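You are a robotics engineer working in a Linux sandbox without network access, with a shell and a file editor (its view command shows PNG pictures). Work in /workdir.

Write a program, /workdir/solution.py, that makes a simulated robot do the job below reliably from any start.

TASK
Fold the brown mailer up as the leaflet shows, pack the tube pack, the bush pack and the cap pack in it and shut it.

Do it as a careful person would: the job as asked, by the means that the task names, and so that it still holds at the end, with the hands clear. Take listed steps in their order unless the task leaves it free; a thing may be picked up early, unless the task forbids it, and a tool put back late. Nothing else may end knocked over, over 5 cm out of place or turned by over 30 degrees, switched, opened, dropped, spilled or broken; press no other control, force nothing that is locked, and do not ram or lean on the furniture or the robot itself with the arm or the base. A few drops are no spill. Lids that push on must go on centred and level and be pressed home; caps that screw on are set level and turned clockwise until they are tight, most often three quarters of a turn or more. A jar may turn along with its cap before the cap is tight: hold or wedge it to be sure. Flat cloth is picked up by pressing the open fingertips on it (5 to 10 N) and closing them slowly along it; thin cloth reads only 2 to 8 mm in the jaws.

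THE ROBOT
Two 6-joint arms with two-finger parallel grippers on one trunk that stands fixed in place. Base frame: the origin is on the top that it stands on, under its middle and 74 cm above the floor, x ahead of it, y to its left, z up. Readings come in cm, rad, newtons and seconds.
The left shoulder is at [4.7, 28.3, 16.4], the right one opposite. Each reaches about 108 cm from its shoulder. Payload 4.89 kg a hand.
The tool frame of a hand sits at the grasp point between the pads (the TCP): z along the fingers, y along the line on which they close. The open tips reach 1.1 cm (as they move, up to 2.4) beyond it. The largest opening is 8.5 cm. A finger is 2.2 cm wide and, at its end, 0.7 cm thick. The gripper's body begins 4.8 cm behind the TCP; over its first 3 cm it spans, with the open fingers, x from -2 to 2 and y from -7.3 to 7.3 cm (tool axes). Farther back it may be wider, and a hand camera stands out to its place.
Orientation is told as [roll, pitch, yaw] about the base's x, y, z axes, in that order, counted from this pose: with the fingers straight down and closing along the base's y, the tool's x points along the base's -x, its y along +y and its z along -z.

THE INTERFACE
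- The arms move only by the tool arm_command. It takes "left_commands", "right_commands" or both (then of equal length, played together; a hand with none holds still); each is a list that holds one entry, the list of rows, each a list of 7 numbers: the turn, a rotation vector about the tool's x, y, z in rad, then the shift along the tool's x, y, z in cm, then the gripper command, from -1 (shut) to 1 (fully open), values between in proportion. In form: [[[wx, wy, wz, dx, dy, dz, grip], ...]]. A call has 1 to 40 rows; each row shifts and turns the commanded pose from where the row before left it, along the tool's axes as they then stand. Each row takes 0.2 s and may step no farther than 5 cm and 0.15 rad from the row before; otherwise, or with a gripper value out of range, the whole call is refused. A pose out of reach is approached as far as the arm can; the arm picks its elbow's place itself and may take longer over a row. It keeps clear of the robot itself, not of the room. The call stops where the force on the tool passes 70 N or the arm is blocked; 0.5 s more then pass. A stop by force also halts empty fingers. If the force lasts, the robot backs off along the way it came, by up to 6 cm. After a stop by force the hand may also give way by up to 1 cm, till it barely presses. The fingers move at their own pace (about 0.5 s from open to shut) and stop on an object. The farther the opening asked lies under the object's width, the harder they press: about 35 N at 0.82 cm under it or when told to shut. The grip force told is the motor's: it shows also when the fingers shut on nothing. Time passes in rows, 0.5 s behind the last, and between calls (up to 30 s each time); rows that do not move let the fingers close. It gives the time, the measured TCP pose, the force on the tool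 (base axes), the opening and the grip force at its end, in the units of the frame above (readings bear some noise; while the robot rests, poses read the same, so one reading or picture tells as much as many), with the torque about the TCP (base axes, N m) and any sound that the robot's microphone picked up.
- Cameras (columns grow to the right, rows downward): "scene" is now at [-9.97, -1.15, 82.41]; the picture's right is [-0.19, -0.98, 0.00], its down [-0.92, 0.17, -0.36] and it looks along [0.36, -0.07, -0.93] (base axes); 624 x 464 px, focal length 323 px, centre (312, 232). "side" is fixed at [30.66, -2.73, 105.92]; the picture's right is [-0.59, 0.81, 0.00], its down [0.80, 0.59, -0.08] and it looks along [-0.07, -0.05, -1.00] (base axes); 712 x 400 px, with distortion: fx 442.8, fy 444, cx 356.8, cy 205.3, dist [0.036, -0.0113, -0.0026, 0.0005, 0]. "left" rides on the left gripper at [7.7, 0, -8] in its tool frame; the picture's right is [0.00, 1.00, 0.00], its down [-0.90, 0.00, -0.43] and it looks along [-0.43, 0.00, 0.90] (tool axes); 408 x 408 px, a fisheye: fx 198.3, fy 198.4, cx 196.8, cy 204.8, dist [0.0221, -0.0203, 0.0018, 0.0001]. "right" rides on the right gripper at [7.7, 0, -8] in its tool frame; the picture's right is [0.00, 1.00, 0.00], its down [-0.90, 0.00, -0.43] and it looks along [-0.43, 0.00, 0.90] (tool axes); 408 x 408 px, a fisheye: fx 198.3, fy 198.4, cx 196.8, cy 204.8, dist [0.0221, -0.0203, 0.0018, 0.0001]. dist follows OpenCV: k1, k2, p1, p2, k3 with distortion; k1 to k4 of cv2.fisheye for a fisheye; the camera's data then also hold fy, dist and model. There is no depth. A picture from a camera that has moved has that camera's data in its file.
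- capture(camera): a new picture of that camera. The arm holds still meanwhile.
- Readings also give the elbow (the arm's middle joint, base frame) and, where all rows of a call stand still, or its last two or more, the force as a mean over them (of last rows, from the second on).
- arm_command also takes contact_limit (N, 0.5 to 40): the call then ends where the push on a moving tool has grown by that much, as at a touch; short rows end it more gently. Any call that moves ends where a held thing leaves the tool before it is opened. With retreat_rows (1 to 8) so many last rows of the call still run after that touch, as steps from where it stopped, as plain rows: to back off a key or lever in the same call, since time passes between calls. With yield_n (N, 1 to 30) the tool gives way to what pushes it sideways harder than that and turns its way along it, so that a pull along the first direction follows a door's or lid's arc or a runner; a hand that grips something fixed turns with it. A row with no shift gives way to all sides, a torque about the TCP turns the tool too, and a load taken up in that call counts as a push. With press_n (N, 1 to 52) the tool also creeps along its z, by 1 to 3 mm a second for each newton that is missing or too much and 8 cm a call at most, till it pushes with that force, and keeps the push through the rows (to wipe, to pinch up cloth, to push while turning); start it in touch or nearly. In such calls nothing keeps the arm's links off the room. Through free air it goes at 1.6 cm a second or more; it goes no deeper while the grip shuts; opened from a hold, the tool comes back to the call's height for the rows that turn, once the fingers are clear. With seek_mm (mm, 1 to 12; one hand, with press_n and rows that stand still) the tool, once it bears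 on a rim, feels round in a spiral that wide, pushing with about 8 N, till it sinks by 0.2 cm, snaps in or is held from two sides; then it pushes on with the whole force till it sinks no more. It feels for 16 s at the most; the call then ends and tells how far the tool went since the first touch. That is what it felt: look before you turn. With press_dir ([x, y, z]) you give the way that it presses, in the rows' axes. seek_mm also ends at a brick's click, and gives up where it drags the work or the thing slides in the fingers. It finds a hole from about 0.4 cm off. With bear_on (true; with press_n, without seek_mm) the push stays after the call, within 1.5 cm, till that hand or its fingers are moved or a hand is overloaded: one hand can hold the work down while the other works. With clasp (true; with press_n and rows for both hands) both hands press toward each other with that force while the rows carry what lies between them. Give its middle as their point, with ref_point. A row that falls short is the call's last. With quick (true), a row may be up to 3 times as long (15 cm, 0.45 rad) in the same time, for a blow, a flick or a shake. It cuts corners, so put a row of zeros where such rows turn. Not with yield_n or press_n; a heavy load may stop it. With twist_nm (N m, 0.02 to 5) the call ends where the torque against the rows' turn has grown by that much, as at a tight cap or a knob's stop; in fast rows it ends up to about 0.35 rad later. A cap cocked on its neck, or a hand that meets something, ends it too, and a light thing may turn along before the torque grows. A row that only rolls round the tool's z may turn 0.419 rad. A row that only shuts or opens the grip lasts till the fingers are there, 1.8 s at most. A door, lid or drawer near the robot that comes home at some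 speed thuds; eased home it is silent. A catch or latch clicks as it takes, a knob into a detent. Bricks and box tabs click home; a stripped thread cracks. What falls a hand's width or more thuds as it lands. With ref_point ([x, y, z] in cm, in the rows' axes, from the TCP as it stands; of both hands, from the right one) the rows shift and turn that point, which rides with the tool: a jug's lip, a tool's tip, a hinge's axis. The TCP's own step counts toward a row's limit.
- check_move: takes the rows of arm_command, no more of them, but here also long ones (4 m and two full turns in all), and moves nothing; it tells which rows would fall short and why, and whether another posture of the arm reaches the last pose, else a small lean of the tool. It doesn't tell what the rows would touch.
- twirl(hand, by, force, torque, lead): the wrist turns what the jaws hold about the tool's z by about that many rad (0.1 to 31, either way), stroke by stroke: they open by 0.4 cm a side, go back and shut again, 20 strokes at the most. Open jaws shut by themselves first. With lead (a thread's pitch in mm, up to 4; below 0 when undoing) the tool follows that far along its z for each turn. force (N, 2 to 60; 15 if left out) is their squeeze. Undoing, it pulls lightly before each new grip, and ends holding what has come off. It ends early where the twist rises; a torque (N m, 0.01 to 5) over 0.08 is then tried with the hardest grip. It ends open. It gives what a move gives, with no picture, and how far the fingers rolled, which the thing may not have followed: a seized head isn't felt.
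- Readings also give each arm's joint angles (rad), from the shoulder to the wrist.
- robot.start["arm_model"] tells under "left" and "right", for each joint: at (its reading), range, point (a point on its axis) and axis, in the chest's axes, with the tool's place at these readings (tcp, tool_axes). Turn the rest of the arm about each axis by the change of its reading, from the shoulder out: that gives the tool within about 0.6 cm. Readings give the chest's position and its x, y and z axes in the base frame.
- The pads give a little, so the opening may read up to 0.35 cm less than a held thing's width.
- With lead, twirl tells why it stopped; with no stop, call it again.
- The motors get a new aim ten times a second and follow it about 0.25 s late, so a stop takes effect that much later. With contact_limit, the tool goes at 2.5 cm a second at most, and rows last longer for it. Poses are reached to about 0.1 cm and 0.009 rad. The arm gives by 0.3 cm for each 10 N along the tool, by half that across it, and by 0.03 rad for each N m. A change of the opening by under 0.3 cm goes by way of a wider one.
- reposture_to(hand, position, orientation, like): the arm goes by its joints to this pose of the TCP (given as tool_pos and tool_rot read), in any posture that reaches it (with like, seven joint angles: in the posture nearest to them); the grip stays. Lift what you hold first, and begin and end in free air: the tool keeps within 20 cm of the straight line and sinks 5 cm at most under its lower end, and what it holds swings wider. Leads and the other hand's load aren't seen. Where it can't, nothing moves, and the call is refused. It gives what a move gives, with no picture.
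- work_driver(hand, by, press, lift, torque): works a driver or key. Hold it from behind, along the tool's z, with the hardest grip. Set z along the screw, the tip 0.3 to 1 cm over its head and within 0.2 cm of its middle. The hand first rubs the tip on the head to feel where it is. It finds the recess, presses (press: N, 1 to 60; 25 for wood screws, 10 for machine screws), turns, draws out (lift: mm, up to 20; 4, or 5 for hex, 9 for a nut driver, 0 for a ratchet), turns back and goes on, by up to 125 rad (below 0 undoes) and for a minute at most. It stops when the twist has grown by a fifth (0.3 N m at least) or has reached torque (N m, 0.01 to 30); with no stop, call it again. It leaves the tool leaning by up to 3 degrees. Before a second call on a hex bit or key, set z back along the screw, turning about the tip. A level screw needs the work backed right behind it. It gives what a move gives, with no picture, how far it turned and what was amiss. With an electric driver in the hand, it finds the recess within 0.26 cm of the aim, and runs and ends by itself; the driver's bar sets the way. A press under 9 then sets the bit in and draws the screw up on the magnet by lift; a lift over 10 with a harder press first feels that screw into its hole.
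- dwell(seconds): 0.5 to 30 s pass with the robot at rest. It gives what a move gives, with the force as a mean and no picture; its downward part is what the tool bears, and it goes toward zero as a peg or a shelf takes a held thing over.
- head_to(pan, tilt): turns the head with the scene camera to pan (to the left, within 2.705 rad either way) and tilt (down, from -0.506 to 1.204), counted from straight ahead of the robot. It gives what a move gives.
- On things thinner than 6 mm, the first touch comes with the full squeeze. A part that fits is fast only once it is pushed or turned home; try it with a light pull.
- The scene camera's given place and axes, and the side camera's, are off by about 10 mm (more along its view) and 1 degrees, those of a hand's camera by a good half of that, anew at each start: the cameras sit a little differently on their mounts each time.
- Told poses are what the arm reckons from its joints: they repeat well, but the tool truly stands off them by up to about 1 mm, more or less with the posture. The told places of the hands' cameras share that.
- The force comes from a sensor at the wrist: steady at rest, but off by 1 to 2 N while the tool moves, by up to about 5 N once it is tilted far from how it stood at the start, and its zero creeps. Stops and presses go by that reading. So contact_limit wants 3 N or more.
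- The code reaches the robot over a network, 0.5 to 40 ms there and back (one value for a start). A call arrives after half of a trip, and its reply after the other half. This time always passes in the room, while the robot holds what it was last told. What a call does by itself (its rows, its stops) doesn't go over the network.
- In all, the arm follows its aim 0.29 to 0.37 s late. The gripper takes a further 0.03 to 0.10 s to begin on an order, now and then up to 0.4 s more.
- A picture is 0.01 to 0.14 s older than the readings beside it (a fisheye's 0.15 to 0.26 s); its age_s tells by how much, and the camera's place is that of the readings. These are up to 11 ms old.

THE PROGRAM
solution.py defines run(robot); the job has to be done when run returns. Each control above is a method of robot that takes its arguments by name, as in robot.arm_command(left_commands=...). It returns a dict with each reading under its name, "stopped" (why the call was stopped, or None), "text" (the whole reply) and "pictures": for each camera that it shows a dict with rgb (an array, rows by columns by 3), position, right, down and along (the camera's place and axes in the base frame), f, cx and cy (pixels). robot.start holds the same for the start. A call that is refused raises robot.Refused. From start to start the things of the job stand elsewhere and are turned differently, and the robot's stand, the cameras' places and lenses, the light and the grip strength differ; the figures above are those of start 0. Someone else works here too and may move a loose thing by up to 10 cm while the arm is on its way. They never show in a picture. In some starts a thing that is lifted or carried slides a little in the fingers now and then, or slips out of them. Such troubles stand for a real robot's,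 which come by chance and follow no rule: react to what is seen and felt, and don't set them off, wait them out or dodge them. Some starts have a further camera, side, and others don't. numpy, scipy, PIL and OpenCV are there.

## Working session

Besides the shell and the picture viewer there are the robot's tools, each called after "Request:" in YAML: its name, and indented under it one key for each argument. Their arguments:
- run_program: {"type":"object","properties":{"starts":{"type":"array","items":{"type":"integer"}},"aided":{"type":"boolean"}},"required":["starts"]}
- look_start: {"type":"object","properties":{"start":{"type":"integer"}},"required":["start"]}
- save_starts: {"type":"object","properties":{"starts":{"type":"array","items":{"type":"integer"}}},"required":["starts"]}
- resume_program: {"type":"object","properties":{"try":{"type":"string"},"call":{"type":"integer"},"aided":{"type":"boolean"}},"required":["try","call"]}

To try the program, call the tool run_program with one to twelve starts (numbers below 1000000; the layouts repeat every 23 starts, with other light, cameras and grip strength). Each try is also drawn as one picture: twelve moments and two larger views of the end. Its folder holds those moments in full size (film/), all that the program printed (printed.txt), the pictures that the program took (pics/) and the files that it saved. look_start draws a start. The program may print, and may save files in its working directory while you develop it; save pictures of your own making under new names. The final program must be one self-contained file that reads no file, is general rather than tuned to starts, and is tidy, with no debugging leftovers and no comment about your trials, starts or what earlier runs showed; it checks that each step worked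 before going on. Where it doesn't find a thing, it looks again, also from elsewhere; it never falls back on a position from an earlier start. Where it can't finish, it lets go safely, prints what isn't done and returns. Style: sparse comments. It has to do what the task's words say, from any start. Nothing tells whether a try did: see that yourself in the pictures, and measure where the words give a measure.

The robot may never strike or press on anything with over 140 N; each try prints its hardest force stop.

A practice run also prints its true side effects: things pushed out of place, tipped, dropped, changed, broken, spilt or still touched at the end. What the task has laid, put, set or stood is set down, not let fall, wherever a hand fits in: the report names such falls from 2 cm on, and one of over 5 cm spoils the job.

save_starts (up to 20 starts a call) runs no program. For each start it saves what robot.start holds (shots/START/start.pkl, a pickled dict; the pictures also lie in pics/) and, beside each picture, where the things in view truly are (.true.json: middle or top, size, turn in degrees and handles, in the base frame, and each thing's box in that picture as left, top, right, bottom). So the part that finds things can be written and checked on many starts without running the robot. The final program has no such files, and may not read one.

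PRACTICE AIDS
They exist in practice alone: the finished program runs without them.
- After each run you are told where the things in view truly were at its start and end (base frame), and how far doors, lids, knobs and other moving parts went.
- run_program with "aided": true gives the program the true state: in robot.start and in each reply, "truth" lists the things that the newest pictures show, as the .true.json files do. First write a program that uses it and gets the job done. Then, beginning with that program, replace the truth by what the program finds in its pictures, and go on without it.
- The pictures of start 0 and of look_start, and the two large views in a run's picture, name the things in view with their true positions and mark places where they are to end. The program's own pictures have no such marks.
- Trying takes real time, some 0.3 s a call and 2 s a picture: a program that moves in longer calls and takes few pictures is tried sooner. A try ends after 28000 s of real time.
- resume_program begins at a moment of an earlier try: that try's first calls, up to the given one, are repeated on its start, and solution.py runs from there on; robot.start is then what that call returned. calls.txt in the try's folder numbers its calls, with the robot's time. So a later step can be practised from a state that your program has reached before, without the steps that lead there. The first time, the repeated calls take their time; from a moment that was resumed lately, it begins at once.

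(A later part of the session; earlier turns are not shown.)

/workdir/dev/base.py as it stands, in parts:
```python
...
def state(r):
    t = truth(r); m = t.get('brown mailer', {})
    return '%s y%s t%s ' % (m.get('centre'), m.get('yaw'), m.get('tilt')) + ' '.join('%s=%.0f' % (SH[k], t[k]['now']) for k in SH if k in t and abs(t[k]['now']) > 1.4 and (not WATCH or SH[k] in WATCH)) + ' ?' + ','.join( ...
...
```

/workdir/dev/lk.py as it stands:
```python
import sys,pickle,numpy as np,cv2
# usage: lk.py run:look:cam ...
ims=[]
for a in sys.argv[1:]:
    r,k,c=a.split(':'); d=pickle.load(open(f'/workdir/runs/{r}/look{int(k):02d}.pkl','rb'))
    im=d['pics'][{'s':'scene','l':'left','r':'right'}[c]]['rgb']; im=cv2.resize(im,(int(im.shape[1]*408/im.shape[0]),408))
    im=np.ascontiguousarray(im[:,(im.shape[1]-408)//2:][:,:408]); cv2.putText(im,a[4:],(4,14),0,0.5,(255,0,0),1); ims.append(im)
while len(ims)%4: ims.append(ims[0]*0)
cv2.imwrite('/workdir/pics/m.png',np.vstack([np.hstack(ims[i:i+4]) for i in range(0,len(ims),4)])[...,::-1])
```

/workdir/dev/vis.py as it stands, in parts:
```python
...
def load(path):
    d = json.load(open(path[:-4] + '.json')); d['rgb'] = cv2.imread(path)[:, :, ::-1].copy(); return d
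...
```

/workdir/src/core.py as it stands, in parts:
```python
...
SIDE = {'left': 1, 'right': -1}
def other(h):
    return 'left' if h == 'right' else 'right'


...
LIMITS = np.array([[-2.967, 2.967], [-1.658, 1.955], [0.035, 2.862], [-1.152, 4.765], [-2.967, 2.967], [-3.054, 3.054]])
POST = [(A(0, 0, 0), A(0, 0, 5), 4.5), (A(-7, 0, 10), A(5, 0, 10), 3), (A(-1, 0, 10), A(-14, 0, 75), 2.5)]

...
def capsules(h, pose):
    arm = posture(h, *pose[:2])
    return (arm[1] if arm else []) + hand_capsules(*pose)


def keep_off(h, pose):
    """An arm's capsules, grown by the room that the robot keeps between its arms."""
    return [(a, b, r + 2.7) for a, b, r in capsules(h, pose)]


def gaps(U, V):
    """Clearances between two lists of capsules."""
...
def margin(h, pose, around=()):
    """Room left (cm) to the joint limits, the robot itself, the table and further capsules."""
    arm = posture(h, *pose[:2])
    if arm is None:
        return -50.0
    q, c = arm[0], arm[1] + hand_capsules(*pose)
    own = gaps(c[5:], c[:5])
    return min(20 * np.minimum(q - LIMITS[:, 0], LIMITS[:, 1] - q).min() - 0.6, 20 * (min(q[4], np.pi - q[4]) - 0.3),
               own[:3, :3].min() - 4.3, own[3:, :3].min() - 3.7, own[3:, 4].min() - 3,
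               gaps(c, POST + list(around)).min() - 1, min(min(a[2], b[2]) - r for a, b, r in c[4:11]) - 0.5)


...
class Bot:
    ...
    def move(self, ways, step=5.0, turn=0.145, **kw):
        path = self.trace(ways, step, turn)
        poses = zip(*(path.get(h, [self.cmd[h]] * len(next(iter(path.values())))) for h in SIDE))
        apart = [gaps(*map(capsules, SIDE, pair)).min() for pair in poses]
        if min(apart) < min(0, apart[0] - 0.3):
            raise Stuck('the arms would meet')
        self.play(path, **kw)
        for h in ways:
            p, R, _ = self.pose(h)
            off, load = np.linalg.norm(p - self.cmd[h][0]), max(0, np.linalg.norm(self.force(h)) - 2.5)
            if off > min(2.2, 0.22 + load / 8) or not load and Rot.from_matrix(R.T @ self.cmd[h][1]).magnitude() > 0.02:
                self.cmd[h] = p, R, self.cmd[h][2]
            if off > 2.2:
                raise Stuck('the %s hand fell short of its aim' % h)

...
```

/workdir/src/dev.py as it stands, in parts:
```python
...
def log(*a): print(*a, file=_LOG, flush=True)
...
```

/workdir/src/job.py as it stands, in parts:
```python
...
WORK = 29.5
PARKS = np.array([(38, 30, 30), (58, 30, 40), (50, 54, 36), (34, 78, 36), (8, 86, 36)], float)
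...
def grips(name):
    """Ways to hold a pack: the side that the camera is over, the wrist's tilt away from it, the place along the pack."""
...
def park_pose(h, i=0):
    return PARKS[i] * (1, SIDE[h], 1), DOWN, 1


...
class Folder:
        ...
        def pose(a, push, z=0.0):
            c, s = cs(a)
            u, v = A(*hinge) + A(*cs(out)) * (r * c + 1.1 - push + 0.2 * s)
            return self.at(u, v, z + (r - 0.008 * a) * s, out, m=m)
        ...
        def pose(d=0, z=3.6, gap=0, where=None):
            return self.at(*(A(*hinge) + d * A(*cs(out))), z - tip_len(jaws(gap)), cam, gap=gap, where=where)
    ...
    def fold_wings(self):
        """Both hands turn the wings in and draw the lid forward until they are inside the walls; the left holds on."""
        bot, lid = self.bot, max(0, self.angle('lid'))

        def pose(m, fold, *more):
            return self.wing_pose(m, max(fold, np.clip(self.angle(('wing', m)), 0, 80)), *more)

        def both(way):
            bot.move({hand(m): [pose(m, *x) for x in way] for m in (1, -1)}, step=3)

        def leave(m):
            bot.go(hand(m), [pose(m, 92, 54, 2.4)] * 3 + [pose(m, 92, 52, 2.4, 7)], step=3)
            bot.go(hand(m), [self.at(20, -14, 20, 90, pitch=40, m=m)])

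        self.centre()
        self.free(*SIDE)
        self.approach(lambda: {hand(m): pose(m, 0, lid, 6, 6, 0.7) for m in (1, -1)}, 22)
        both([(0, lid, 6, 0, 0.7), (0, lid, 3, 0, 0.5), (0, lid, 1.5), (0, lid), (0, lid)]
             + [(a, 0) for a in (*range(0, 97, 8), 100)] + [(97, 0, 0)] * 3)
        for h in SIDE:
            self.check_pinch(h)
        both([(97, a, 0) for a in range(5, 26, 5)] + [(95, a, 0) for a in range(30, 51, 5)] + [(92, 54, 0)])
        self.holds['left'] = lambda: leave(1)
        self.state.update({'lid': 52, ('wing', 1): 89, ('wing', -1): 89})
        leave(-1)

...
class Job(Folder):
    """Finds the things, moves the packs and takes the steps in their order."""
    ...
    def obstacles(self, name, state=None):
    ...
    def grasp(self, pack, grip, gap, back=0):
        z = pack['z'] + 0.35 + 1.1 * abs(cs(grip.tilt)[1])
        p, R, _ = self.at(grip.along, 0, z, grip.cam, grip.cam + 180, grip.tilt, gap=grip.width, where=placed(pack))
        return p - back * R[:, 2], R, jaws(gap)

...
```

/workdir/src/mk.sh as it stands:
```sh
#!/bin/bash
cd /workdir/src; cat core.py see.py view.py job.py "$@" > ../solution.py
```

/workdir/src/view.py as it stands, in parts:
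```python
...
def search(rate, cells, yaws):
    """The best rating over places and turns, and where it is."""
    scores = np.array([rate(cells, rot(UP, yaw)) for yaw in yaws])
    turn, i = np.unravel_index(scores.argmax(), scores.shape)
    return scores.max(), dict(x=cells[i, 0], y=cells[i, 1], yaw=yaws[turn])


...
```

```bash
cd /workdir; cat > dev/lifts.py <<'E'
import re,glob
rows=[]
for f in sorted(glob.glob('/workdir/runs/0[45]*/log.txt')):
    step=''; F=None; Z=None
    for l in open(f):
        if l.startswith('=='): step=l[3:].split(' try')[0]
        m=re.match(r'#\d+ lift\+(\d+) ([lr])(.*)',l)
        if not m: continue
        n=int(m[1]); g=re.search(r'F(-?\d+),(-?\d+),(-?\d+)',m[3]); v=tuple(map(int,g.groups())) if g else (0,0,0)
        if n==3: Z=v[2]
        if n in (7,13): F=v
        if n==14 and F:
            ok=bool(re.search(r'(I[+-]|FR)=[6-9]\d',m[3])); rows.append((step[:14],m[2],round((F[0]**2+F[1]**2)**.5),F[2],Z,ok,f[14:26]))
from collections import Counter
c=Counter((r[0],r[1],r[2],r[5]) for r in rows)
for s in sorted({(r[0],r[1]) for r in rows}):
    print(s,'ok',sorted(r[2] for r in rows if r[:2]==s and r[5]),'miss',[r[2:5]+r[6:] for r in rows if r[:2]==s and not r[5]])
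E
python3 dev/lifts.py
```

```text
('', 'l') ok [9, 11, 18, 18, 20] miss [(9, 0, 6, '043_start65/')]
('', 'r') ok [9, 9, 13, 13] miss []
('crease an inne', 'l') ok [8, 12, 13, 14, 16, 16, 16, 16, 17, 17, 17, 18, 20, 22, 22, 23] miss [(19, 3, 0, '053_start232'), (16, 3, 4, '053_start238'), (8, 3, 7, '053_start246')]
('crease an inne', 'r') ok [6, 9, 11, 11, 12, 12, 12, 12, 12, 12, 12, 13, 13, 13, 13, 13, 15] miss []
('lift a flap', 'l') ok [17, 19] miss []
('raise the fron', 'l') ok [12, 13, 14, 14, 14, 15, 16, 16, 16, 17, 18, 19] miss []
('raise the fron', 'r') ok [11, 12, 14, 16] miss []
```

```bash
cd /workdir; for D in runs/053_*; do echo "${D#runs/053_start} $(grep -h -E "set_front\+12" $D/log.txt | grep -o 'FE+=[-0-9]*') $(grep -h -A6 "set_front+12" $D/log.txt | grep -o -E '\?FR=[0-9]*' | head -1) $(grep -h -E "back_ear\+12 r" $D/log.txt | cut -c18-80| head -1)"; done
```

```text
230 FE+=-10 ?FR=86  BE-=128   
231 FE+=-10 ?FR=87  BE-=130   
232 FE+=-20 ?FR=119  @28.8,1.9,87 FE-=-17 BE-=17   
233 FE+=-10 ?FR=88  BE-=128   
235 FE+=-10 ?FR=87 r BE-=132   
236 FE+=-20 ?FR=107  @29.4,0.3,90 FE-=-0 BE-=132 O-=-4 W-=89   
237 FE+=-15 ?FR=85  FR=85 BE-=132   
238 FE+=-16 ?FR=86  BE-=129   
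239 FE+=-17 ?FR=85 r BE-=129   
240 FE+=-10 ?FR=86  FR=85 BE-=129   
241 FE+=-19 ?FR=87  BE-=131   
246 FE+=-19 ?FR=117 r @30.0,1.2,94 BA=59 FE-=3 BE-=131   
```

```bash
cd /workdir; python3 dev/lk.py 053_start246:14:s 053_start246:14:r 053_start230:8:s 053_start230:8:r && echo ok
```

```text
ok
```

View /workdir/pics/m.png

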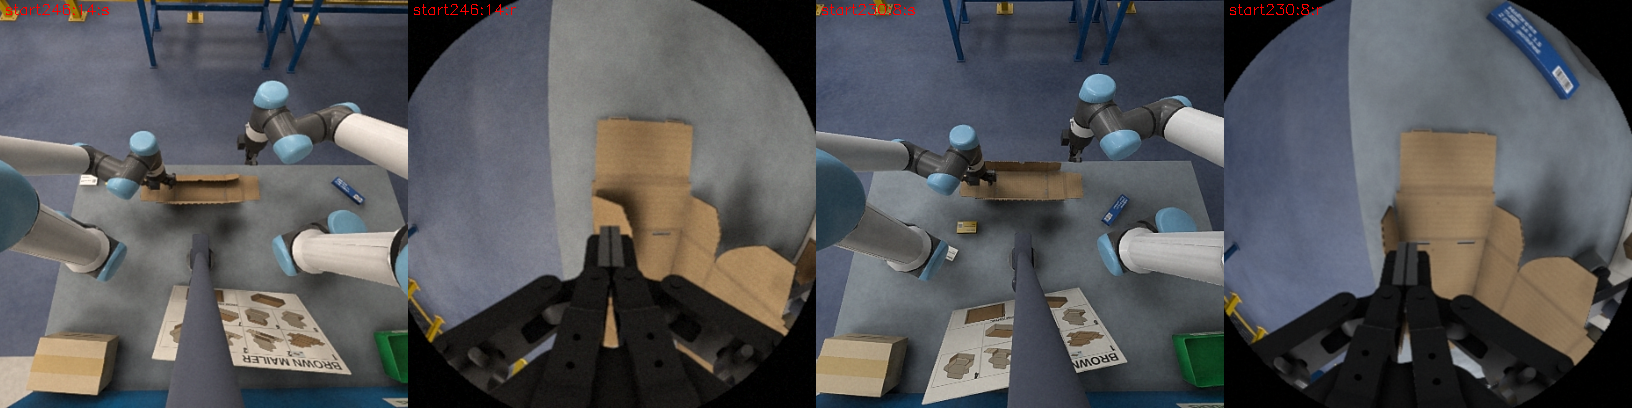

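```bash
cd /workdir; F='^#[0-9]+ [a-z_]+\+[0-9]+( [lr]( op[0-9.]+)?)+ *$'; for s in 230 240; do grep -B7 -A12 "STOP.*passed its limit" runs/053_start$s/log.txt | grep -v -E "$F" | cut -c1-140 | head -24; echo; done; grep -h "crease_outer+5" runs/053_*/log.txt | cut -c1-90
```

```text
#168 lift+13 r e0.0,-0.4,0.1 F-1,-13,-0   
#169 lift+14 r e0.0,-0.0,0.3 F0,-1,6 T-=4 I-=96   
#170 crease_inner+10 r @29.7,0.1,91 T-=10 I-=141   
#171 crease_inner+11 r T-=1 I-=72   
#175 look 21 q0.94 err -0.04,-0.02,-0.2  ?I-=72 
== raise a side wall try 0 #175 t=300
#176 crease_outer+4 r I-=83   
   STOP stopped in row 11 (right hand): the force on the tool passed its limit at 70 N (the readin
   STUCK a hand was blocked
#177 crease_outer+5 r I-=91   
#178 withdraw+3 r I-=72   
#184 look 22 q0.91 err -0.04,-0.15,-0.4  ?O-=0 
== raise a side wall try 1 #184 t=314
#190 look 23 q0.93 err -0.02,-0.04,-0.4   

#166 crease_inner+10 r @29.6,-0.1,92 T-=9 I-=144   
#167 crease_inner+11 r T-=1 I-=73   
#171 look 20 q0.95 err 0.02,0.11,0.1  ?I-=72 
== raise a side wall try 0 #171 t=296
#172 square_up+10 l op0.96 @29.4,-0.2,90   
#176 look 21 q0.95 err 0.08,0.20,-0.1   
#177 crease_outer+4 r I-=85   
   STOP stopped in row 11 (right hand): the force on the tool passed its limit at 70 N (the readin
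   STUCK a hand was blocked
#178 crease_outer+5 r I-=93   
#179 withdraw+3 r I-=74   
#180 withdraw+3 l T+=91   
#185 look 22 q0.92 err -0.02,0.04,-0.1  ?O-=0 
== raise a side wall try 1 #185 t=312
#191 look 23 q0.94 err 0.03,0.14,-0.2   
#193 hold_wall+1 l op0.96 I+=89   

#123 crease_outer+5 l e-0.0,0.5,0.1 F-2,16,6 I+=94   
#177 crease_outer+5 r I-=91   
#194 crease_outer+5 r F-1,-10,4 I-=93   
#123 crease_outer+5 l e-0.0,0.4,0.1 F-2,16,8 I+=93   
#176 crease_outer+5 r F-0,-5,0 I-=93   
#162 crease_outer+5 l e0.0,0.4,0.1 F-0,10,1 I+=93   
#230 crease_outer+5 r e-0.1,-0.2,0.1 F-1,-9,4 I-=88   
#148 crease_outer+5 l F0,10,2 I+=93   
#203 crease_outer+5 r F-1,-10,5 I-=93   
#202 crease_outer+5 l F0,8,0 I+=93   
#255 crease_outer+5 r F-0,-9,3 @29.5,0.3,90 I-=93   
#123 crease_outer+5 l e-0.0,0.5,0.1 F0,17,2 I+=94   
#175 crease_outer+5 r F-1,-6,4 I-=93   
#149 crease_outer+5 l e-0.0,0.4,0.1 F-2,13,5 I+=93   
#202 crease_outer+5 r F-1,-7,4 I-=93   
#161 crease_outer+5 l F1,5,0 I+=92   
#217 crease_outer+5 r F-2,-10,5 I-=93   
#243 crease_outer+5 l e0.0,0.3,0.1 F0,10,2 I+=93   
#295 crease_outer+5 r e-0.1,-0.2,0.0 F-2,-9,6 @29.4,0.3,90 I-=93   
#124 crease_outer+5 l F-1,5,4 I+=93   
#178 crease_outer+5 r I-=93   
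#195 crease_outer+5 r F-0,-10,5 @29.3,0.3,90 I-=93   
#151 crease_outer+5 l e-0.0,0.3,0.0 F0,7,0 I+=93   
#202 crease_outer+5 r F-0,-7,2 I-=93   
#193 crease_outer+5 l e0.0,0.3,0.0 F-0,9,6 I+=91   
#250 crease_outer+5 r F-0,-6,1 I-=93   
```

```bash
cd /workdir; F='^#[0-9]+ [a-z_]+\+[0-9]+( [lr]( op[0-9.]+)?)+ *$'; awk '/== pack the tube/{p=1} p' runs/053_start236/log.txt | grep -v -E "$F" | cut -c1-150 | head -60
```

```text
== pack the tube pack try 0 #202 t=356
#203 withdraw+3 l T+=85   
   plan tube 15,-29,170 left c180 t-30 a0 goal[31.8, -36.0, 270.0] r0 [0, 1] gate[20.0, -30.0] 0.8s
#204 park+6 l r TU=1   
#210 look 23 q0.73 err 0.04,0.18,-0.2 FR 107/84 W- 0/57  
   find tube 23 15.5,-29.6,170 err 0.25,-0.10,-0.5 z0.9
   STOP stopped in row 6 (left hand): the arm was blocked (forearm on something outside); the comm
#218 set_down+3 l op3.39 @29.7,-0.5,91 LI=10 T-=92 I-=88   
#224 look 24 q0.81 err 0.00,-0.09,-0.7 FR 107/85 LI 0/10 W- 0/58  
   find tube 24 32.9,-36.9,88 err 0.15,0.10,-1.5 z0.9
#229 look 25 q0.82 err 1.95,0.06,0.6 W- 0/58  
== pack the tube pack try 1 #229 t=397
   plan tube 33,-37,268 left c0 t15 a0 goal[32.0, -0.4, 91.6] r0 [0, 1] gate[33.0, -34.0] 1.9s
#236 look 26 q0.80 err -0.02,0.13,-0.5 FR 102/85 LI 0/10 W- 0/58  
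   find tube 26 33.0,-37.3,90 err 0.25,-0.25,0.0 z0.9
#242 carry+17 l op3.39 @29.1,1.0,89 W-=74   
   STOP stopped in row 12 (left hand): the force on the tool changed by as much as was asked; the 
#245 set_down+6 l @29.4,1.0,89   
#251 look 27 q0.74 err 2.25,0.39,0.3 FR 104/85 LI 0/10 W- 0/74  
   find tube 27 32.0,-0.6,92 err 0.15,0.09,-0.5 z1.2
== push the tube pack to the back try 0 #251 t=433
#252 push_back+7 l e0.5,-0.7,2.0 F6,-12,44 op4.88   
   STOP stopped in row 2 (left hand): the force on the tool changed by as much as was asked; the c
#253 push_back+8 l F-1,-2,5 op4.33 @29.8,1.1,90   
#254 push_back+10 l e0.6,-0.2,2.2 F1,-2,62 op8.74 @26.8,1.3,90 FR=91 I+=95   
   STUCK the left hand fell short of its aim
#255 withdraw+3 l e-0.5,0.3,-2.4   
   STUCK the left hand fell short of its aim
#261 look 28 q0.78 err 0.40,-0.00,0.5 W- 0/74  
== push the tube pack to the back try 2 #261 t=461
#262 push_back+7 l e0.3,-0.1,1.2 F-1,3,27 op6.01 @26.8,1.7,90   
   STOP stopped in row 4 (left hand): the force on the tool changed by as much as was asked; the c
#263 push_back+8 l F-0,0,5 op8.46   
#264 push_back+10 l e-0.3,-0.1,0.2 F-7,-2,12 op6.04 @25.2,1.5,90   
#271 look 29 q0.83 err 0.40,-0.14,-0.2 W- 0/74  
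   find tube 29 28.3,-0.0,92 err 0.15,0.16,-0.5 z1.2
== push the tube pack to the back try 3 #271 t=479
#272 push_back+7 l e0.2,-0.1,1.2 F-1,3,28 op5.81 @25.3,2.1,90   
   STOP stopped in row 5 (left hand): the force on the tool changed by as much as was asked; the c
#273 push_back+8 l F1,1,6 op8.54   
#274 push_back+10 l e-0.3,-0.1,1.1 F-14,-1,33 op4.91 @23.7,1.9,90   
#281 look 30 q0.84 err 0.34,-0.16,0.0 W- 0/74  
   find tube 30 26.9,0.4,92 err 0.09,0.14,-0.5 z1.2
== push the tube pack to the back try 4 #281 t=494
#282 push_back+7 l e0.2,-0.1,1.2 F-1,4,28 op5.89 @23.9,2.6,90   
   STOP stopped in row 4 (left hand): the force on the tool changed by as much as was asked; the c
#283 push_back+8 l F1,1,5 op8.50   
#284 push_back+10 l e-0.3,-0.2,1.2 F-13,1,40 op4.68 @22.0,2.4,90   
#291 look 31 q0.87 err 0.19,-0.19,0.7 W- 0/74  
   find tube 31 25.3,1.3,93 err 0.09,0.16,0.0 z1.2
== push the tube pack to the back try 5 #291 t=511
#293 push_back+7 l @22.4,2.6,91   
   STOP stopped in row 6 (left hand): the force on the tool changed by as much as was asked; the c
#295 push_back+10 l e-0.0,-0.1,1.2 F-10,-1,36 op4.76 @19.5,2.3,92   
#302 look 32 q0.86 err 0.09,-0.15,-0.2 W- 0/74  
   find tube 32 22.7,1.0,93 err 0.14,0.10,-1.0 z1.2
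   STUCK it did not hold
FAILED push the tube pack to the back
real 1300
```

```bash
cd /workdir; cat dev/vt.py; cat dev/lk.py; F='^#[0-9]+ [a-z_]+\+[0-9]+( [lr]( op[0-9.]+)?)+ *$'; awk '/== set the front/{p=1} /== turn in a front/{p=0} p' runs/053_start236/log.txt | grep -v -E "$F" | cut -c1-150 | head -14; python3 dev/lk.py 053_start236:25:s 053_start236:25:l 053_start236:25:r 053_start236:27:l
```

```text
import sys,pickle,glob,json,time
src='/workdir/src/'
exec(open(src+'core.py').read()+open(src+'see.py').read()+open(src+'view.py').read())
def look(run,k): return pickle.load(open(f'/workdir/runs/{run}/look{k:02d}.pkl','rb'))
def looks(run): return [pickle.load(open(f,'rb')) for f in sorted(glob.glob(f'/workdir/runs/{run}/look*.pkl'))]
def parts(d): return POST+sum((capsules(h,d['poses'][h]) for h in SIDE),[])
def tstate(d): return {**{k:v for k,v in d['expect'].items()},**d['known']}
def save(ims,n=4,size=None,name='m'):
    ims=[cv2.resize(np.uint8(np.clip(i,0,255)),size or (408,408),interpolation=cv2.INTER_AREA) for i in ims]
    while len(ims)%n: ims.append(ims[0]*0)
    cv2.imwrite(f'/workdir/pics/{name}.png',np.vstack([np.hstack(ims[i:i+n]) for i in range(0,len(ims),n)])[...,::-1])
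def mkviews(d,mounts,greys,cams=('scene','left','right')):
    V=[View(c,d['pics'][c],mounts[c],parts(d)) for c in cams if c in d['pics']]
    for v in V:
        if v.name not in greys: greys[v.name]=v.grey()
        v.classify(greys[v.name])
    return V
def draw(v,state,shape=None,name='mailer',reach=None):
    shape=shape or MAILER
    im=v.rgb.copy(); im[v.known<0.5]*=0.5; M=shape.mask(v,state); im[cv2.morphologyEx(M,cv2.MORPH_GRADIENT,np.ones((2,2),np.uint8))>0]=(0,255,0)
    if v.name=='scene': im=im[60:300,190:430]
    return im
def ortho(views,state,lim=(-26,26,-14,32),res=0.05,z=0.3,power=4):
    u,w=np.meshgrid(np.arange(lim[0],lim[1],res),np.arange(lim[3],lim[2],-res)); P=np.stack([u,w,u*0+z],-1)@rot(UP,state['yaw']).T+A(state['x'],state['y'],0)
    acc=0;W=1e-30
    for v in views:
        q=v.project(P); d=np.linalg.norm(P-v.eye,axis=-1); k=sample(v.known,q)*(v.f[0]/d*(v.eye[2]/d))**power
        acc=acc+k[...,None]*sample(np.dstack([v.paint['mailer'],v.light]),q); W=W+k
    return acc/W[...,None]
RUNS=('043_start46','043_start49','043_start60','043_start65')
import sys,pickle,numpy as np,cv2
# usage: lk.py run:look:cam ...
ims=[]
for a in sys.argv[1:]:
    r,k,c=a.split(':'); d=pickle.load(open(f'/workdir/runs/{r}/look{int(k):02d}.pkl','rb'))
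    im=d['pics'][{'s':'scene','l':'left','r':'right'}[c]]['rgb']; im=cv2.resize(im,(int(im.shape[1]*408/im.shape[0]),408))
    im=np.ascontiguousarray(im[:,(im.shape[1]-408)//2:][:,:408]); cv2.putText(im,a[4:],(4,14),0,0.5,(255,0,0),1); ims.append(im)
while len(ims)%4: ims.append(ims[0]*0)
cv2.imwrite('/workdir/pics/m.png',np.vstack([np.hstack(ims[i:i+4]) for i in range(0,len(ims),4)])[...,::-1])
== set the front wall upright try 0 #48 t=82
#53 look 6 q0.92 err 0.08,0.01,-0.8   
#54 pin_flap+7 l e0.0,-0.1,1.0 F-8,0,29 op7.53   
#58 look 7 q0.92 err 0.08,0.00,-0.7   
#60 set_front+12 r e0.3,0.0,0.8 F10,-4,18 FR=142 FE+=-20 FE-=-7   
#62 set_front+14 r FE+=-11 FE-=-4   
#66 look 8 q0.87 err 0.12,0.07,-0.2  ?FR=107 
== turn in a back ear try 0 #66 t=108
#68 back_ear+12 r @29.4,0.3,90 FE-=-0 BE-=132 O-=-4 W-=89   
#70 back_ear+15 r BE-=75 W-=49   
#74 look 9 q0.87 err 0.08,0.04,-0.4 FE- -10/-0 W- 0/49 ?BE-=75 
```

View /workdir/pics/m.png

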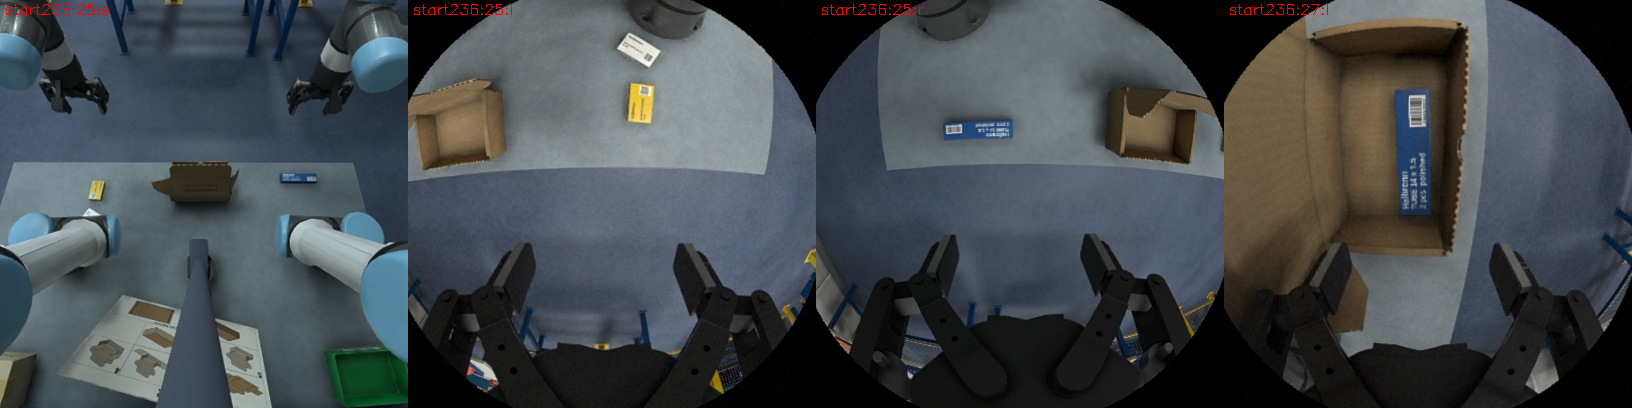

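```bash
cd /workdir; for D in runs/05[0-3]_*; do awk -v d=${D#runs/} '/== fold the wings|== fold the tuck/{exit} / W[+-]=-?[0-9]+/ && !/look/{print d, substr($0,1,110)}' $D/log.txt; done | head -30; echo; for D in runs/053_*; do awk -v d=${D#runs/} '/ look /{split($6,e,","); q=substr($4,2)+0; if (q<0.8 || e[1]>0.45 || e[1]<-0.45 || e[2]>0.45|| e[2]<-0.45) print d, substr($0,1,100)}' $D/log.txt; done | grep -v -E "start23[26]" | head -40
```

```text
053_start236 #68 back_ear+12 r @29.4,0.3,90 FE-=-0 BE-=132 O-=-4 W-=89   
053_start236 #70 back_ear+15 r BE-=75 W-=49   
053_start236 #176 crease_outer+6 r F-0,-3,2 BE-=89 O-=89 T-=-3 I-=10 W-=87   
053_start236 #177 crease_outer+7 r T-=-0 I-=41 W-=49   
053_start236 #183 roll+18 r F-1,2,2 O-=88 T-=8 I-=122 W-=74   
053_start236 #184 roll+21 r F-1,6,4 op1.01 O-=90 T-=56 W-=72   
053_start236 #189 seat+4 r e0.3,0.2,1.3 F0,5,44 op0.97 T-=65 I-=115 W-=69   
053_start236 #194 seat+2 r e0.5,0.1,0.7 F8,1,26 T-=85 I-=95 W-=62   
053_start236 #196 seat+5 r W-=59   
053_start236 #242 carry+17 l op3.39 @29.1,1.0,89 W-=74   

053_start230 #304 look 34 q-0.01 err 0.04,-0.26,0.3   
053_start230 #380 look 43 q0.77 err -0.13,-0.15,0.6   
053_start231 #236 look 27 q0.72 err -0.01,0.08,0.5   
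053_start231 #321 look 36 q0.76 err -0.31,-0.00,-0.3   
053_start233 #265 look 30 q0.77 err -0.22,0.13,1.4   
053_start233 #287 look 32 q0.72 err 0.08,0.14,0.4   
053_start233 #324 look 36 q0.77 err -0.06,0.15,-0.2   
053_start235 #58 look 6 q0.72 err 0.06,0.07,-0.7   
053_start235 #381 look 43 q0.73 err -0.06,0.04,0.3   
053_start237 #309 look 35 q0.69 err 0.62,0.08,0.9   
053_start237 #348 look 39 q0.77 err -0.14,-0.01,0.3   
053_start246 #294 look 32 q0.87 err 2.02,0.05,-0.3 FR 104/84  
053_start246 #303 look 33 q0.90 err 1.25,0.08,-0.3 FR 95/84  
053_start246 #393 look 43 q0.74 err 0.13,-0.01,-0.4   
```

```bash
cd /workdir; F='^#[0-9]+ [a-z_]+\+[0-9]+( [lr]( op[0-9.]+)?)+ *$'; awk '/== pack the tube/{p=1} /== pack the bush/{p=0} p' runs/053_start246/log.txt | grep -v -E "$F" | cut -c1-150 | head -30; echo; awk '/== pack the cap/{p=1} /== fold the tuck/{p=0} p' runs/053_start230/log.txt | grep -v -E "$F" | cut -c1-150 | head -14;  python3 dev/lk.py 053_start246:32:s 053_start246:32:l 053_start246:32:r 053_start230:34:s  053_start230:34:l  053_start230:34:r 053_start237:35:l 053_start237:35:r
```

```text
== pack the tube pack try 0 #271 t=462
#272 withdraw+3 l T+=87   
   plan tube 27,-60,39 right c180 t15 a4 goal[29.6, -0.1, -90.8] r0 [2, 0] gate[32.0, -55.0] 0.9s
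#279 look 31 q0.90 err 0.06,-0.02,-0.0 FR 110/84  
   find tube 31 27.4,-60.1,40 err 0.05,-0.10,-1.5 z0.9
   STOP stopped in row 15 (right hand): the force on the tool changed by as much as was asked; the
#294 look 32 q0.87 err 2.02,0.05,-0.3 FR 104/84  
   find tube 32 29.5,-0.3,88 err 0.02,-0.10,-0.5 z1.2
== push the tube pack to the back try 0 #294 t=506
#303 look 33 q0.90 err 1.25,0.08,-0.3 FR 95/84  
   find tube 33 27.4,-0.1,90 err 0.10,-0.02,0.0 z1.2
== push the tube pack to the back try 1 #303 t=521
#312 look 34 q0.91 err 0.18,0.01,-0.3   
   find tube 34 26.6,-0.2,88 err 0.08,-0.09,-1.5 z1.2
== push the tube pack to the back try 2 #312 t=536
#321 look 35 q0.92 err 0.16,0.02,-0.4   
   find tube 35 25.5,-0.2,88 err 0.16,-0.08,-1.5 z1.2

== pack the cap pack try 0 #297 t=505
   plan cap 3,26,68 right c180 t0 a0 goal[30.8, -4.4, -90.7] r0 [0, 4] gate[33.0, 24.0] 0.3s
#298 park+6 l e0.3,0.1,-0.1 r   
#304 look 34 q-0.01 err 0.04,-0.26,0.3   
   STUCK the mailer is not seen as expected
#311 look 35 q0.85 err 0.01,-0.17,0.0 FE- 80/90  
== pack the cap pack try 1 #311 t=536
   plan cap 3,26,68 left c0 t30 a0 goal[31.8, 33.0, 90.0] r0 [0, 0] gate[1.0, 22.0] 0.9s
#318 look 36 q0.84 err -0.15,-0.29,0.4   
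   find cap 36 3.0,26.3,66 err 0.05,-0.15,0.0 z0.9
   STOP stopped in row 6 (left hand): the force on the tool changed by as much as was asked; the c
#331 look 37 q0.85 err -0.07,-0.17,0.4 FE- 80/90  
   find cap 37 31.7,33.1,92 err -0.10,-0.15,1.5 z0.9
#336 look 38 q0.85 err 0.02,-0.17,0.1 FE- 80/90  
```

View /workdir/pics/m.png

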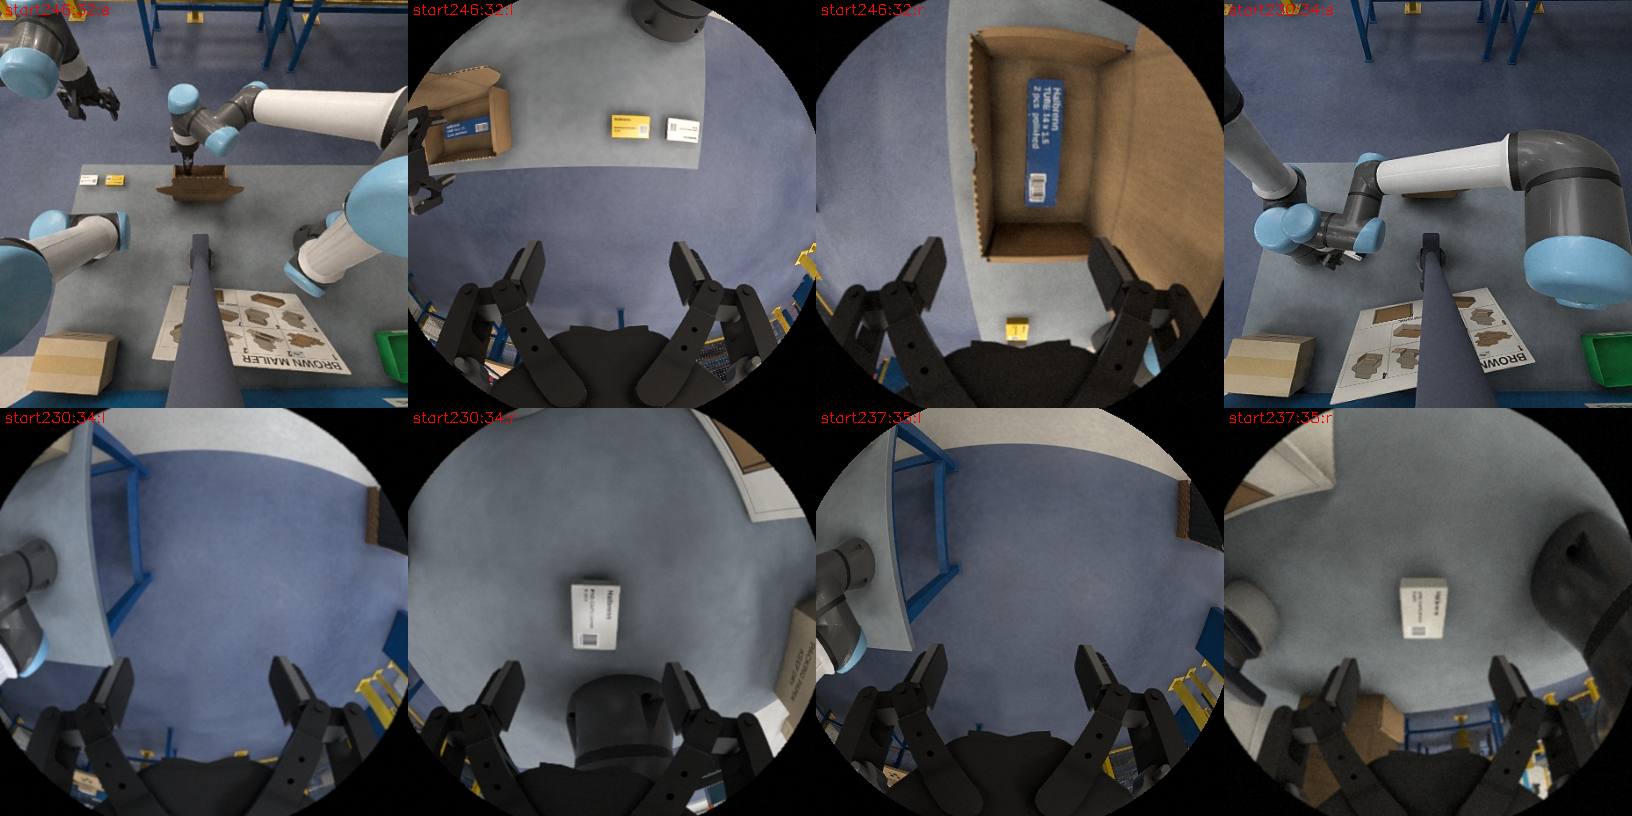

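```bash
cd /workdir; F='^#[0-9]+ [a-z_]+\+[0-9]+( [lr]( op[0-9.]+)?)+ *$'; for s in 237 240; do grep -B9 -A9 "not in the jaws" runs/053_start$s/log.txt | cut -c1-130 | head -20; echo; done;  grep -B6 -A3 "would meet" runs/053_start239/log.txt | cut -c1-130; awk '/== push the tube/{p=1} p' runs/053_start239/log.txt | grep -v -E "$F" | cut -c1-150 | head -42
```

```text
#225 park+6 l r LI=1 TU=1   
#227 carry+4 l   
#231 look 27 q0.85 err -0.07,-0.07,0.6   
   find tube 27 20.2,-44.8,62 err -0.10,0.05,0.5 z0.9
#232 carry+10 l   
   STOP stopped in row 6 (left hand): the force on the tool changed by as much as was asked; the c
#233 carry+11 l   
#234 carry+12 l e0.1,-0.1,0.5 F0,-0,10 op2.39   
#236 carry+17 l   
   STUCK the tube pack is not in the jaws
#237 withdraw+3 l   
#238 park+6 l r   
#242 look 28 q0.91 err 0.03,0.12,0.2   
== pack the tube pack try 1 #242 t=410
#243 park+6 l r   
#244 seek+5 l r   
   find tube 29 23.3,-40.5,62 err 0.15,-0.15,-1.5 z0.9
#249 park+6 l r   
   plan tube 23,-41,62 left c180 t15 a0 goal[29.9, 0.1, -90.8] r0 [0, 1] gate[33.0, -24.0] 0.5s

   plan bush 21,31,174 right c180 t-15 a0 goal[30.3, 4.6, -90.6] r2 [0, 1] gate[23.0, 31.0] 0.3s
#251 park+6 l e0.1,-0.2,0.1 r   
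#253 carry+4 r   
#257 look 29 q0.85 err -0.07,0.02,1.1   
   find bush 29 20.8,31.5,174 err 0.05,0.15,0.0 z0.9
#258 carry+10 r   
#259 carry+11 r   
#260 carry+12 r op4.21   
#263 carry+17 r   
   STUCK the bush pack is not in the jaws
#264 withdraw+3 r   
#265 park+6 l r e0.2,0.1,0.2   
#269 look 30 q0.86 err -0.05,0.01,0.3   
== pack the bush pack try 1 #269 t=470
#270 park+6 l r   
#271 seek+5 l r   
   find bush 31 20.8,31.3,174 err -0.00,-0.05,-1.0 z0.9
#276 park+6 l r   
   plan bush 21,31,174 left c0 t30 a0 goal[31.8, 24.0, 90.0] r0 [0, 0] gate[26.0, 31.0] 0.5s

#113 drop_handle+1 l @25.9,1.0,91 T-=1 I-=46   
#117 look 14 q0.93 err -0.01,-0.01,-0.5   
#118 turn_round+13 l F-0,3,7 @26.0,0.2,90 T-=-5 I-=6   
#120 turn_round+15 l T-=-1 I-=18   
#124 look 15 q0.93 err 0.13,-0.08,0.4   
== raise the front wall try 0 #124 t=177
   STUCK the arms would meet
#125 withdraw+3 l   
#126 park+6 l r   
#130 look 16 q0.89 err 0.11,0.00,0.3  ?FR=0 
== push the tube pack to the back try 0 #339 t=545
#348 look 41 q0.90 err 0.11,-0.03,-0.4   
   find tube 41 None None
== pack the bush pack try 0 #348 t=560
   plan bush 32,-35,90 right c0 t-15 a0 goal[30.3, 4.3, 89.6] r0 [0, 0] gate[32.0, -32.0] 0.3s
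#355 look 42 q0.86 err 0.11,0.09,-0.9 FE- 78/90  
   find bush 42 31.7,-34.6,90 err -0.15,-0.05,0.0 z0.9
   STOP stopped in row 15 (right hand): the force on the tool changed by as much as was asked; the
#364 set_down+6 r @29.4,0.2,87   
#366 inspect+3 r TU=1   
#370 look 43 q0.89 err 0.12,0.05,0.1   
   find bush 43 30.6,4.5,88 err 0.12,-0.05,0.5 z1.2
== pack the cap pack try 0 #370 t=596
   plan cap 32,-45,90 right c0 t15 a0 goal[30.4, -4.1, 87.1] r0 [0, 0] gate[32.0, -47.0] 0.2s
#377 look 44 q0.84 err 0.11,0.04,0.1   
   find cap 44 31.7,-45.0,90 err -0.25,0.00,0.0 z0.9
   STOP stopped in row 15 (right hand): the force on the tool changed by as much as was asked; the
#386 set_down+6 r @29.6,0.1,89   
#392 look 45 q0.82 err 0.10,0.00,-0.8   
   find bush 45 30.8,4.5,90 err 0.20,0.05,0.0 z1.2
   find cap 45 30.6,-4.1,86 err 0.15,0.10,-1.5 z1.2
== fold the tuck flap try 0 #392 t=633
#398 look 46 q0.81 err 0.11,-0.06,-0.5   
#399 square_up+5 l e-0.2,0.1,-0.1   
   STOP stopped in row 18 (right hand): the arm was blocked; the commanded pose is now the measure
   STUCK a hand was blocked
#402 fold_tuck+10 r op0.28 TU=106 T+=88   
   STOP stopped in row 5 (right hand): the arm was blocked (hand on something outside); the comman
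   STUCK a hand was blocked
#403 withdraw+3 r LI=5 TU=91   
   STOP stopped in row 4 (right hand): the arm was blocked (hand on something outside); the comman
   STUCK a hand was blocked
#404 withdraw+3 r TU=76   
   STOP stopped in row 4 (right hand): the arm was blocked (forearm on something outside); the com
   STUCK a hand was blocked
#405 withdraw+3 r LI=1 TU=54   
   STOP stopped in row 4 (right hand): the arm was blocked (forearm on something outside); the com
   STUCK a hand was blocked
   STOP stopped in row 4 (right hand): the arm was blocked (forearm on something outside); the com
   STUCK a hand was blocked
#407 withdraw+3 r I+=93   
   STUCK a hand was blocked
```

```bash
cd /workdir; grep -B14 "not in the jaws" runs/053_start237/log.txt | grep plan; ls runs/053_start239/film; python3 - <<'E'
import json,glob
for n in (9,18,20,32,55,41,43):
    T={}
    for f in glob.glob(f'/workdir/shots/{n}/pics/*.true.json'):
        for t in json.load(open(f))['things']: T[t['name']]=t
    if T: print(n,[(k,{a:b for a,b in t.items() if a not in('name','box')}) for k,t in T.items() if 'mailer ' not in k and 'pack' not in k and k!='brown mailer'])
E
python3 dev/lk.py 053_start239:46:s 053_start239:46:r 053_start239:0:l 053_start239:0:r
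```

```text
   plan tube 20,-45,63 left c180 t15 a4 goal[29.9, -0.1, -90.1] r0 [0, 1] gate[33.0, -24.0] 0.7s
00_0s.png
01_52s.png
02_85s.png
03_141s.png
04_257s.png
05_317s.png
06_362s.png
07_401s.png
08_479s.png
09_570s.png
10_606s.png
11_662s.png
9 [('leaflet', {'centre': [55.8, 9.5, 13.3], 'size': [42.0, 19.3, 26.5], 'yaw': -75.0, 'tilt': 0, 'foot_top_z': [0.0, 26.5]}), ('supply carton', {'centre': [63.5, -41.0, 5.0], 'size': [19.0, 12.0, 10.0], 'yaw': -94.0, 'tilt': 0, 'foot_top_z': [0.0, 10.0]})]
18 [('leaflet', {'centre': [59.3, 13.3, 13.3], 'size': [42.0, 19.3, 26.5], 'yaw': -90.0, 'tilt': 0, 'foot_top_z': [0.0, 26.5]}), ('bench bin', {'centre': [63.5, 61.0, 3.0], 'size': [19.0, 12.0, 6.0], 'yaw': -87.0, 'tilt': 0, 'foot_top_z': [0.0, 6.0]})]
20 [('leaflet', {'centre': [57.0, 14.0, 13.3], 'size': [42.0, 19.3, 26.5], 'yaw': -94.0, 'tilt': 0, 'foot_top_z': [0.0, 26.5]}), ('supply carton', {'centre': [63.5, -41.0, 5.0], 'size': [19.0, 12.0, 10.0], 'yaw': -94.0, 'tilt': 0, 'foot_top_z': [0.0, 10.0]}), ('bench bin', {'centre': [63.5, 61.0, 3.0], 'size': [19.0, 12.0, 6.0], 'yaw': -87.0, 'tilt': 0, 'foot_top_z': [0.0, 6.0]})]
32 [('supply carton', {'centre': [63.5, -41.0, 5.0], 'size': [19.0, 12.0, 10.0], 'yaw': -94.0, 'tilt': 0, 'foot_top_z': [0.0, 10.0]}), ('leaflet', {'centre': [55.8, 9.5, 13.3], 'size': [42.0, 19.3, 26.5], 'yaw': -75.0, 'tilt': 0, 'foot_top_z': [0.0, 26.5]}), ('bench bin', {'centre': [63.5, 61.0, 3.0], 'size': [19.0, 12.0, 6.0], 'yaw': -87.0, 'tilt': 0, 'foot_top_z': [0.0, 6.0]})]
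55 [('leaflet', {'centre': [55.8, 9.5, 13.3], 'size': [42.0, 19.3, 26.5], 'yaw': -75.0, 'tilt': 0, 'foot_top_z': [0.0, 26.5]}), ('supply carton', {'centre': [63.5, -41.0, 5.0], 'size': [19.0, 12.0, 10.0], 'yaw': -94.0, 'tilt': 0, 'foot_top_z': [0.0, 10.0]})]
```

View /workdir/runs/053_start239/film/11_662s.png

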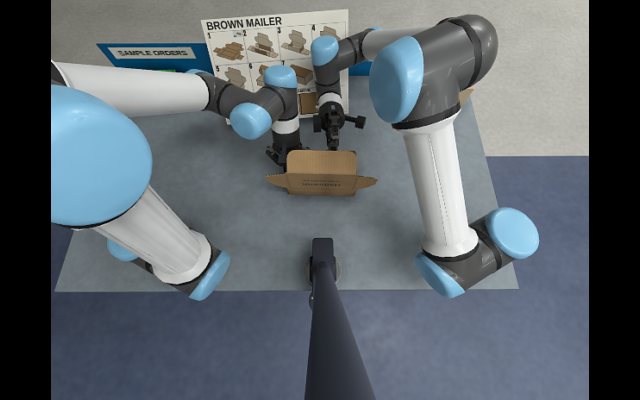

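```bash
cd /workdir/src; python3 - <<'E'
s=open('core.py').read()
s=s.replace('''    """Room left (cm) to the joint limits, the robot itself, the table and further capsules."""''','''    """Room left (cm) to the joint limits, the robot itself, the table, what stands at its far side, and further capsules."""''')
s=s.replace('''    own = gaps(c[5:], c[:5])
''','''    own = gaps(c[5:], c[:5])
    far = min(max(0.81 * (FAR - p[0]) + 0.59 * p[2], p[2] - 26.5) - r for a, b, r in c[4:] for p in (a, b))
''')
s=s.replace("own[3:, 4].min() - 3,\n","own[3:, 4].min() - 3, far,\n")
s=s.replace("POST = [","FAR = 45.5\nPOST = [")
s=s.replace('''        for h in ways:
            p, R, _ = self.pose(h)
            off,''','''        for h in SIDE:
            p, R, _ = self.pose(h)
            off,''')
s=s.replace("            if off > 2.2:\n","            if off > 2.2 and h in ways:\n")
open('core.py','w').write(s)
E
./mk.sh dev.py x1.py; python3 fake.py 9 | cut -c1-140
cat > ../dev/cover.py <<'E'
import sys
src='/workdir/src/'
exec(''.join(open(src+f).read() for f in ('core.py','see.py','view.py','job.py')))
J=Job.__new__(Job); J.state=dict(x=WORK,y=0,yaw=90,front=85,back=85,**{}); 
for m in (1,-1): J.state.update({(n,m):90 for n in ('outer','top','inner','front ear','back ear')})
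J.clicks={1:2,-1:2}; J.failed=[]; J.packs={}
name=sys.argv[1]; around=J.obstacles(name)
K={(h,i):around+keep_off(other(h),park_pose(other(h),i)) for h in SIDE for i in range(len(PARKS))}
for x in range(36,-5,-4):
    line=''
    for y in range(14,63,4):
        if np.hypot(x-6,y-42)<10 or (abs(x-WORK+2)<11 and y<18): line+='   '; continue
        n=0
        for yaw in range(0,180,30):
            pack=dict(x=x,y=y,yaw=yaw,z=0); ok=False
            for h,grip in product(SIDE,grips(name)):
                P=J.grasp(pack,grip,8.5,8),J.grasp(pack,grip,grip.width+2.6)
                if min(margin(h,p) for p in P)<-0.3: continue
                if any(min(margin(h,p,K[h,i]) for p in P)>-0.3 for i in range(len(PARKS))): ok=True; break
            n+=ok
        line+='  '+(str(n) if n<6 else '.')
    print('%3d'%x,line,flush=True)
print('   ',''.join('%3d'%y for y in range(14,63,4)))
E
cd ..; (python3 dev/cover.py tube > /tmp/a.txt & python3 dev/cover.py cap > /tmp/b.txt; wait); paste /tmp/a.txt /tmp/b.txt
```

```text
start 9
   plan tube 26,38,-92 right c0 t-15 a0 goal[31.8, 39.0, -90.0] r0 [0, 1] gate[26.0, 35.0] 0.1s
   plan bush 10,-21,-33 right c0 t30 a0 goal[31.8, -34.5, -90.0] r0 [0, 0] gate[6.0, -18.0] 0.4s
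   plan cap 17,-33,121 right c270 t-30 a0 goal[31.8, -45.0, 90.0] r0 [0, 0] gate[21.0, -31.0] 0.2s
   STUCK the arms would meet
   plan tube 32,39,-90 left c0 t15 a-4 goal[29.8, -0.0, -90.0] r0 [0, 0] gate[32.0, 46.0] 0.7s
   plan bush 32,-34,-90 right c0 t15 a0 goal[30.6, 4.3, -90.0] r0 [0, 0] gate[32.0, -32.0] 0.4s
   plan cap 32,-45,90 right c0 t15 a0 goal[30.6, -4.3, 90.0] r0 [0, 0] gate[32.0, -48.0] 0.1s
   MARGIN fold_tuck+10 right 18 19 -4.2 [27.2 -4.  16.7]
   MARGIN fold_tuck+12 right 0 15 -4.2 [27.2 -4.  16.7]
   MARGIN fold_wings+21 left 11 12 -12.4 [33.9  9.1  8.4]
   MARGIN fold_wings+21 right 11 12 -12.4 [33.9 -9.1  8.4]
   MARGIN leave+1 right 6 7 -17.5 [40.7 -8.9  8.3]
   MARGIN leave+2 right 0 8 -17.5 [40.7 -8.9  8.3]
   MARGIN leave+1 left 6 7 -17.5 [40.7  8.9  8.3]
   MARGIN leave+2 left 0 8 -17.5 [40.7  8.9  8.3]
DONE t=586
real 7
time 586
 36      .  .  .  .  .  .  .  .  .  .  .  .	 36      .  .  .  .  .  .  .  .  .  .  .  .
 32      .  .  .  .  .  .  .  .  .  .  .  .	 32      .  .  .  .  .  .  .  .  .  .  .  .
 28      .  .  .  .  .  .  .  .  .  .  .  .	 28      .  .  .  .  .  .  .  .  .  .  .  .
 24      .  .  .  .  .  .  .  .  .  .  .  .	 24      .  .  .  .  .  .  .  .  .  .  .  .
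 20      .  .  .  .  .  5  .  5  .  .  .  .	 20      .  .  .  .  .  .  .  .  .  .  .  .
 16   .  .  .  .  .  .  5  5  4  5  .  .  .	 16   .  .  .  .  .  .  .  4  4  .  .  .  .
 12   .  .  .  .  .  5           4  5  .  .	 12   .  .  .  .  4  0           2  .  .  .
  8   .  .  .  .  .                 5  .  .	  8   .  .  .  .  .                 .  .  .
  4   .  .  .  .  5                 5  5  .	  4   .  .  .  .  .                 .  .  .
  0   .  .  .  .  5  4           4  5  5  .	  0   .  .  .  .  .  4           2  .  .  .
 -4   .  .  .  .  .  4  4  4  3  4  4  5  .	 -4   .  .  .  .  .  .  4  1  2  4  .  .  .
     14 18 22 26 30 34 38 42 46 50 54 58 62	     14 18 22 26 30 34 38 42 46 50 54 58 62
```

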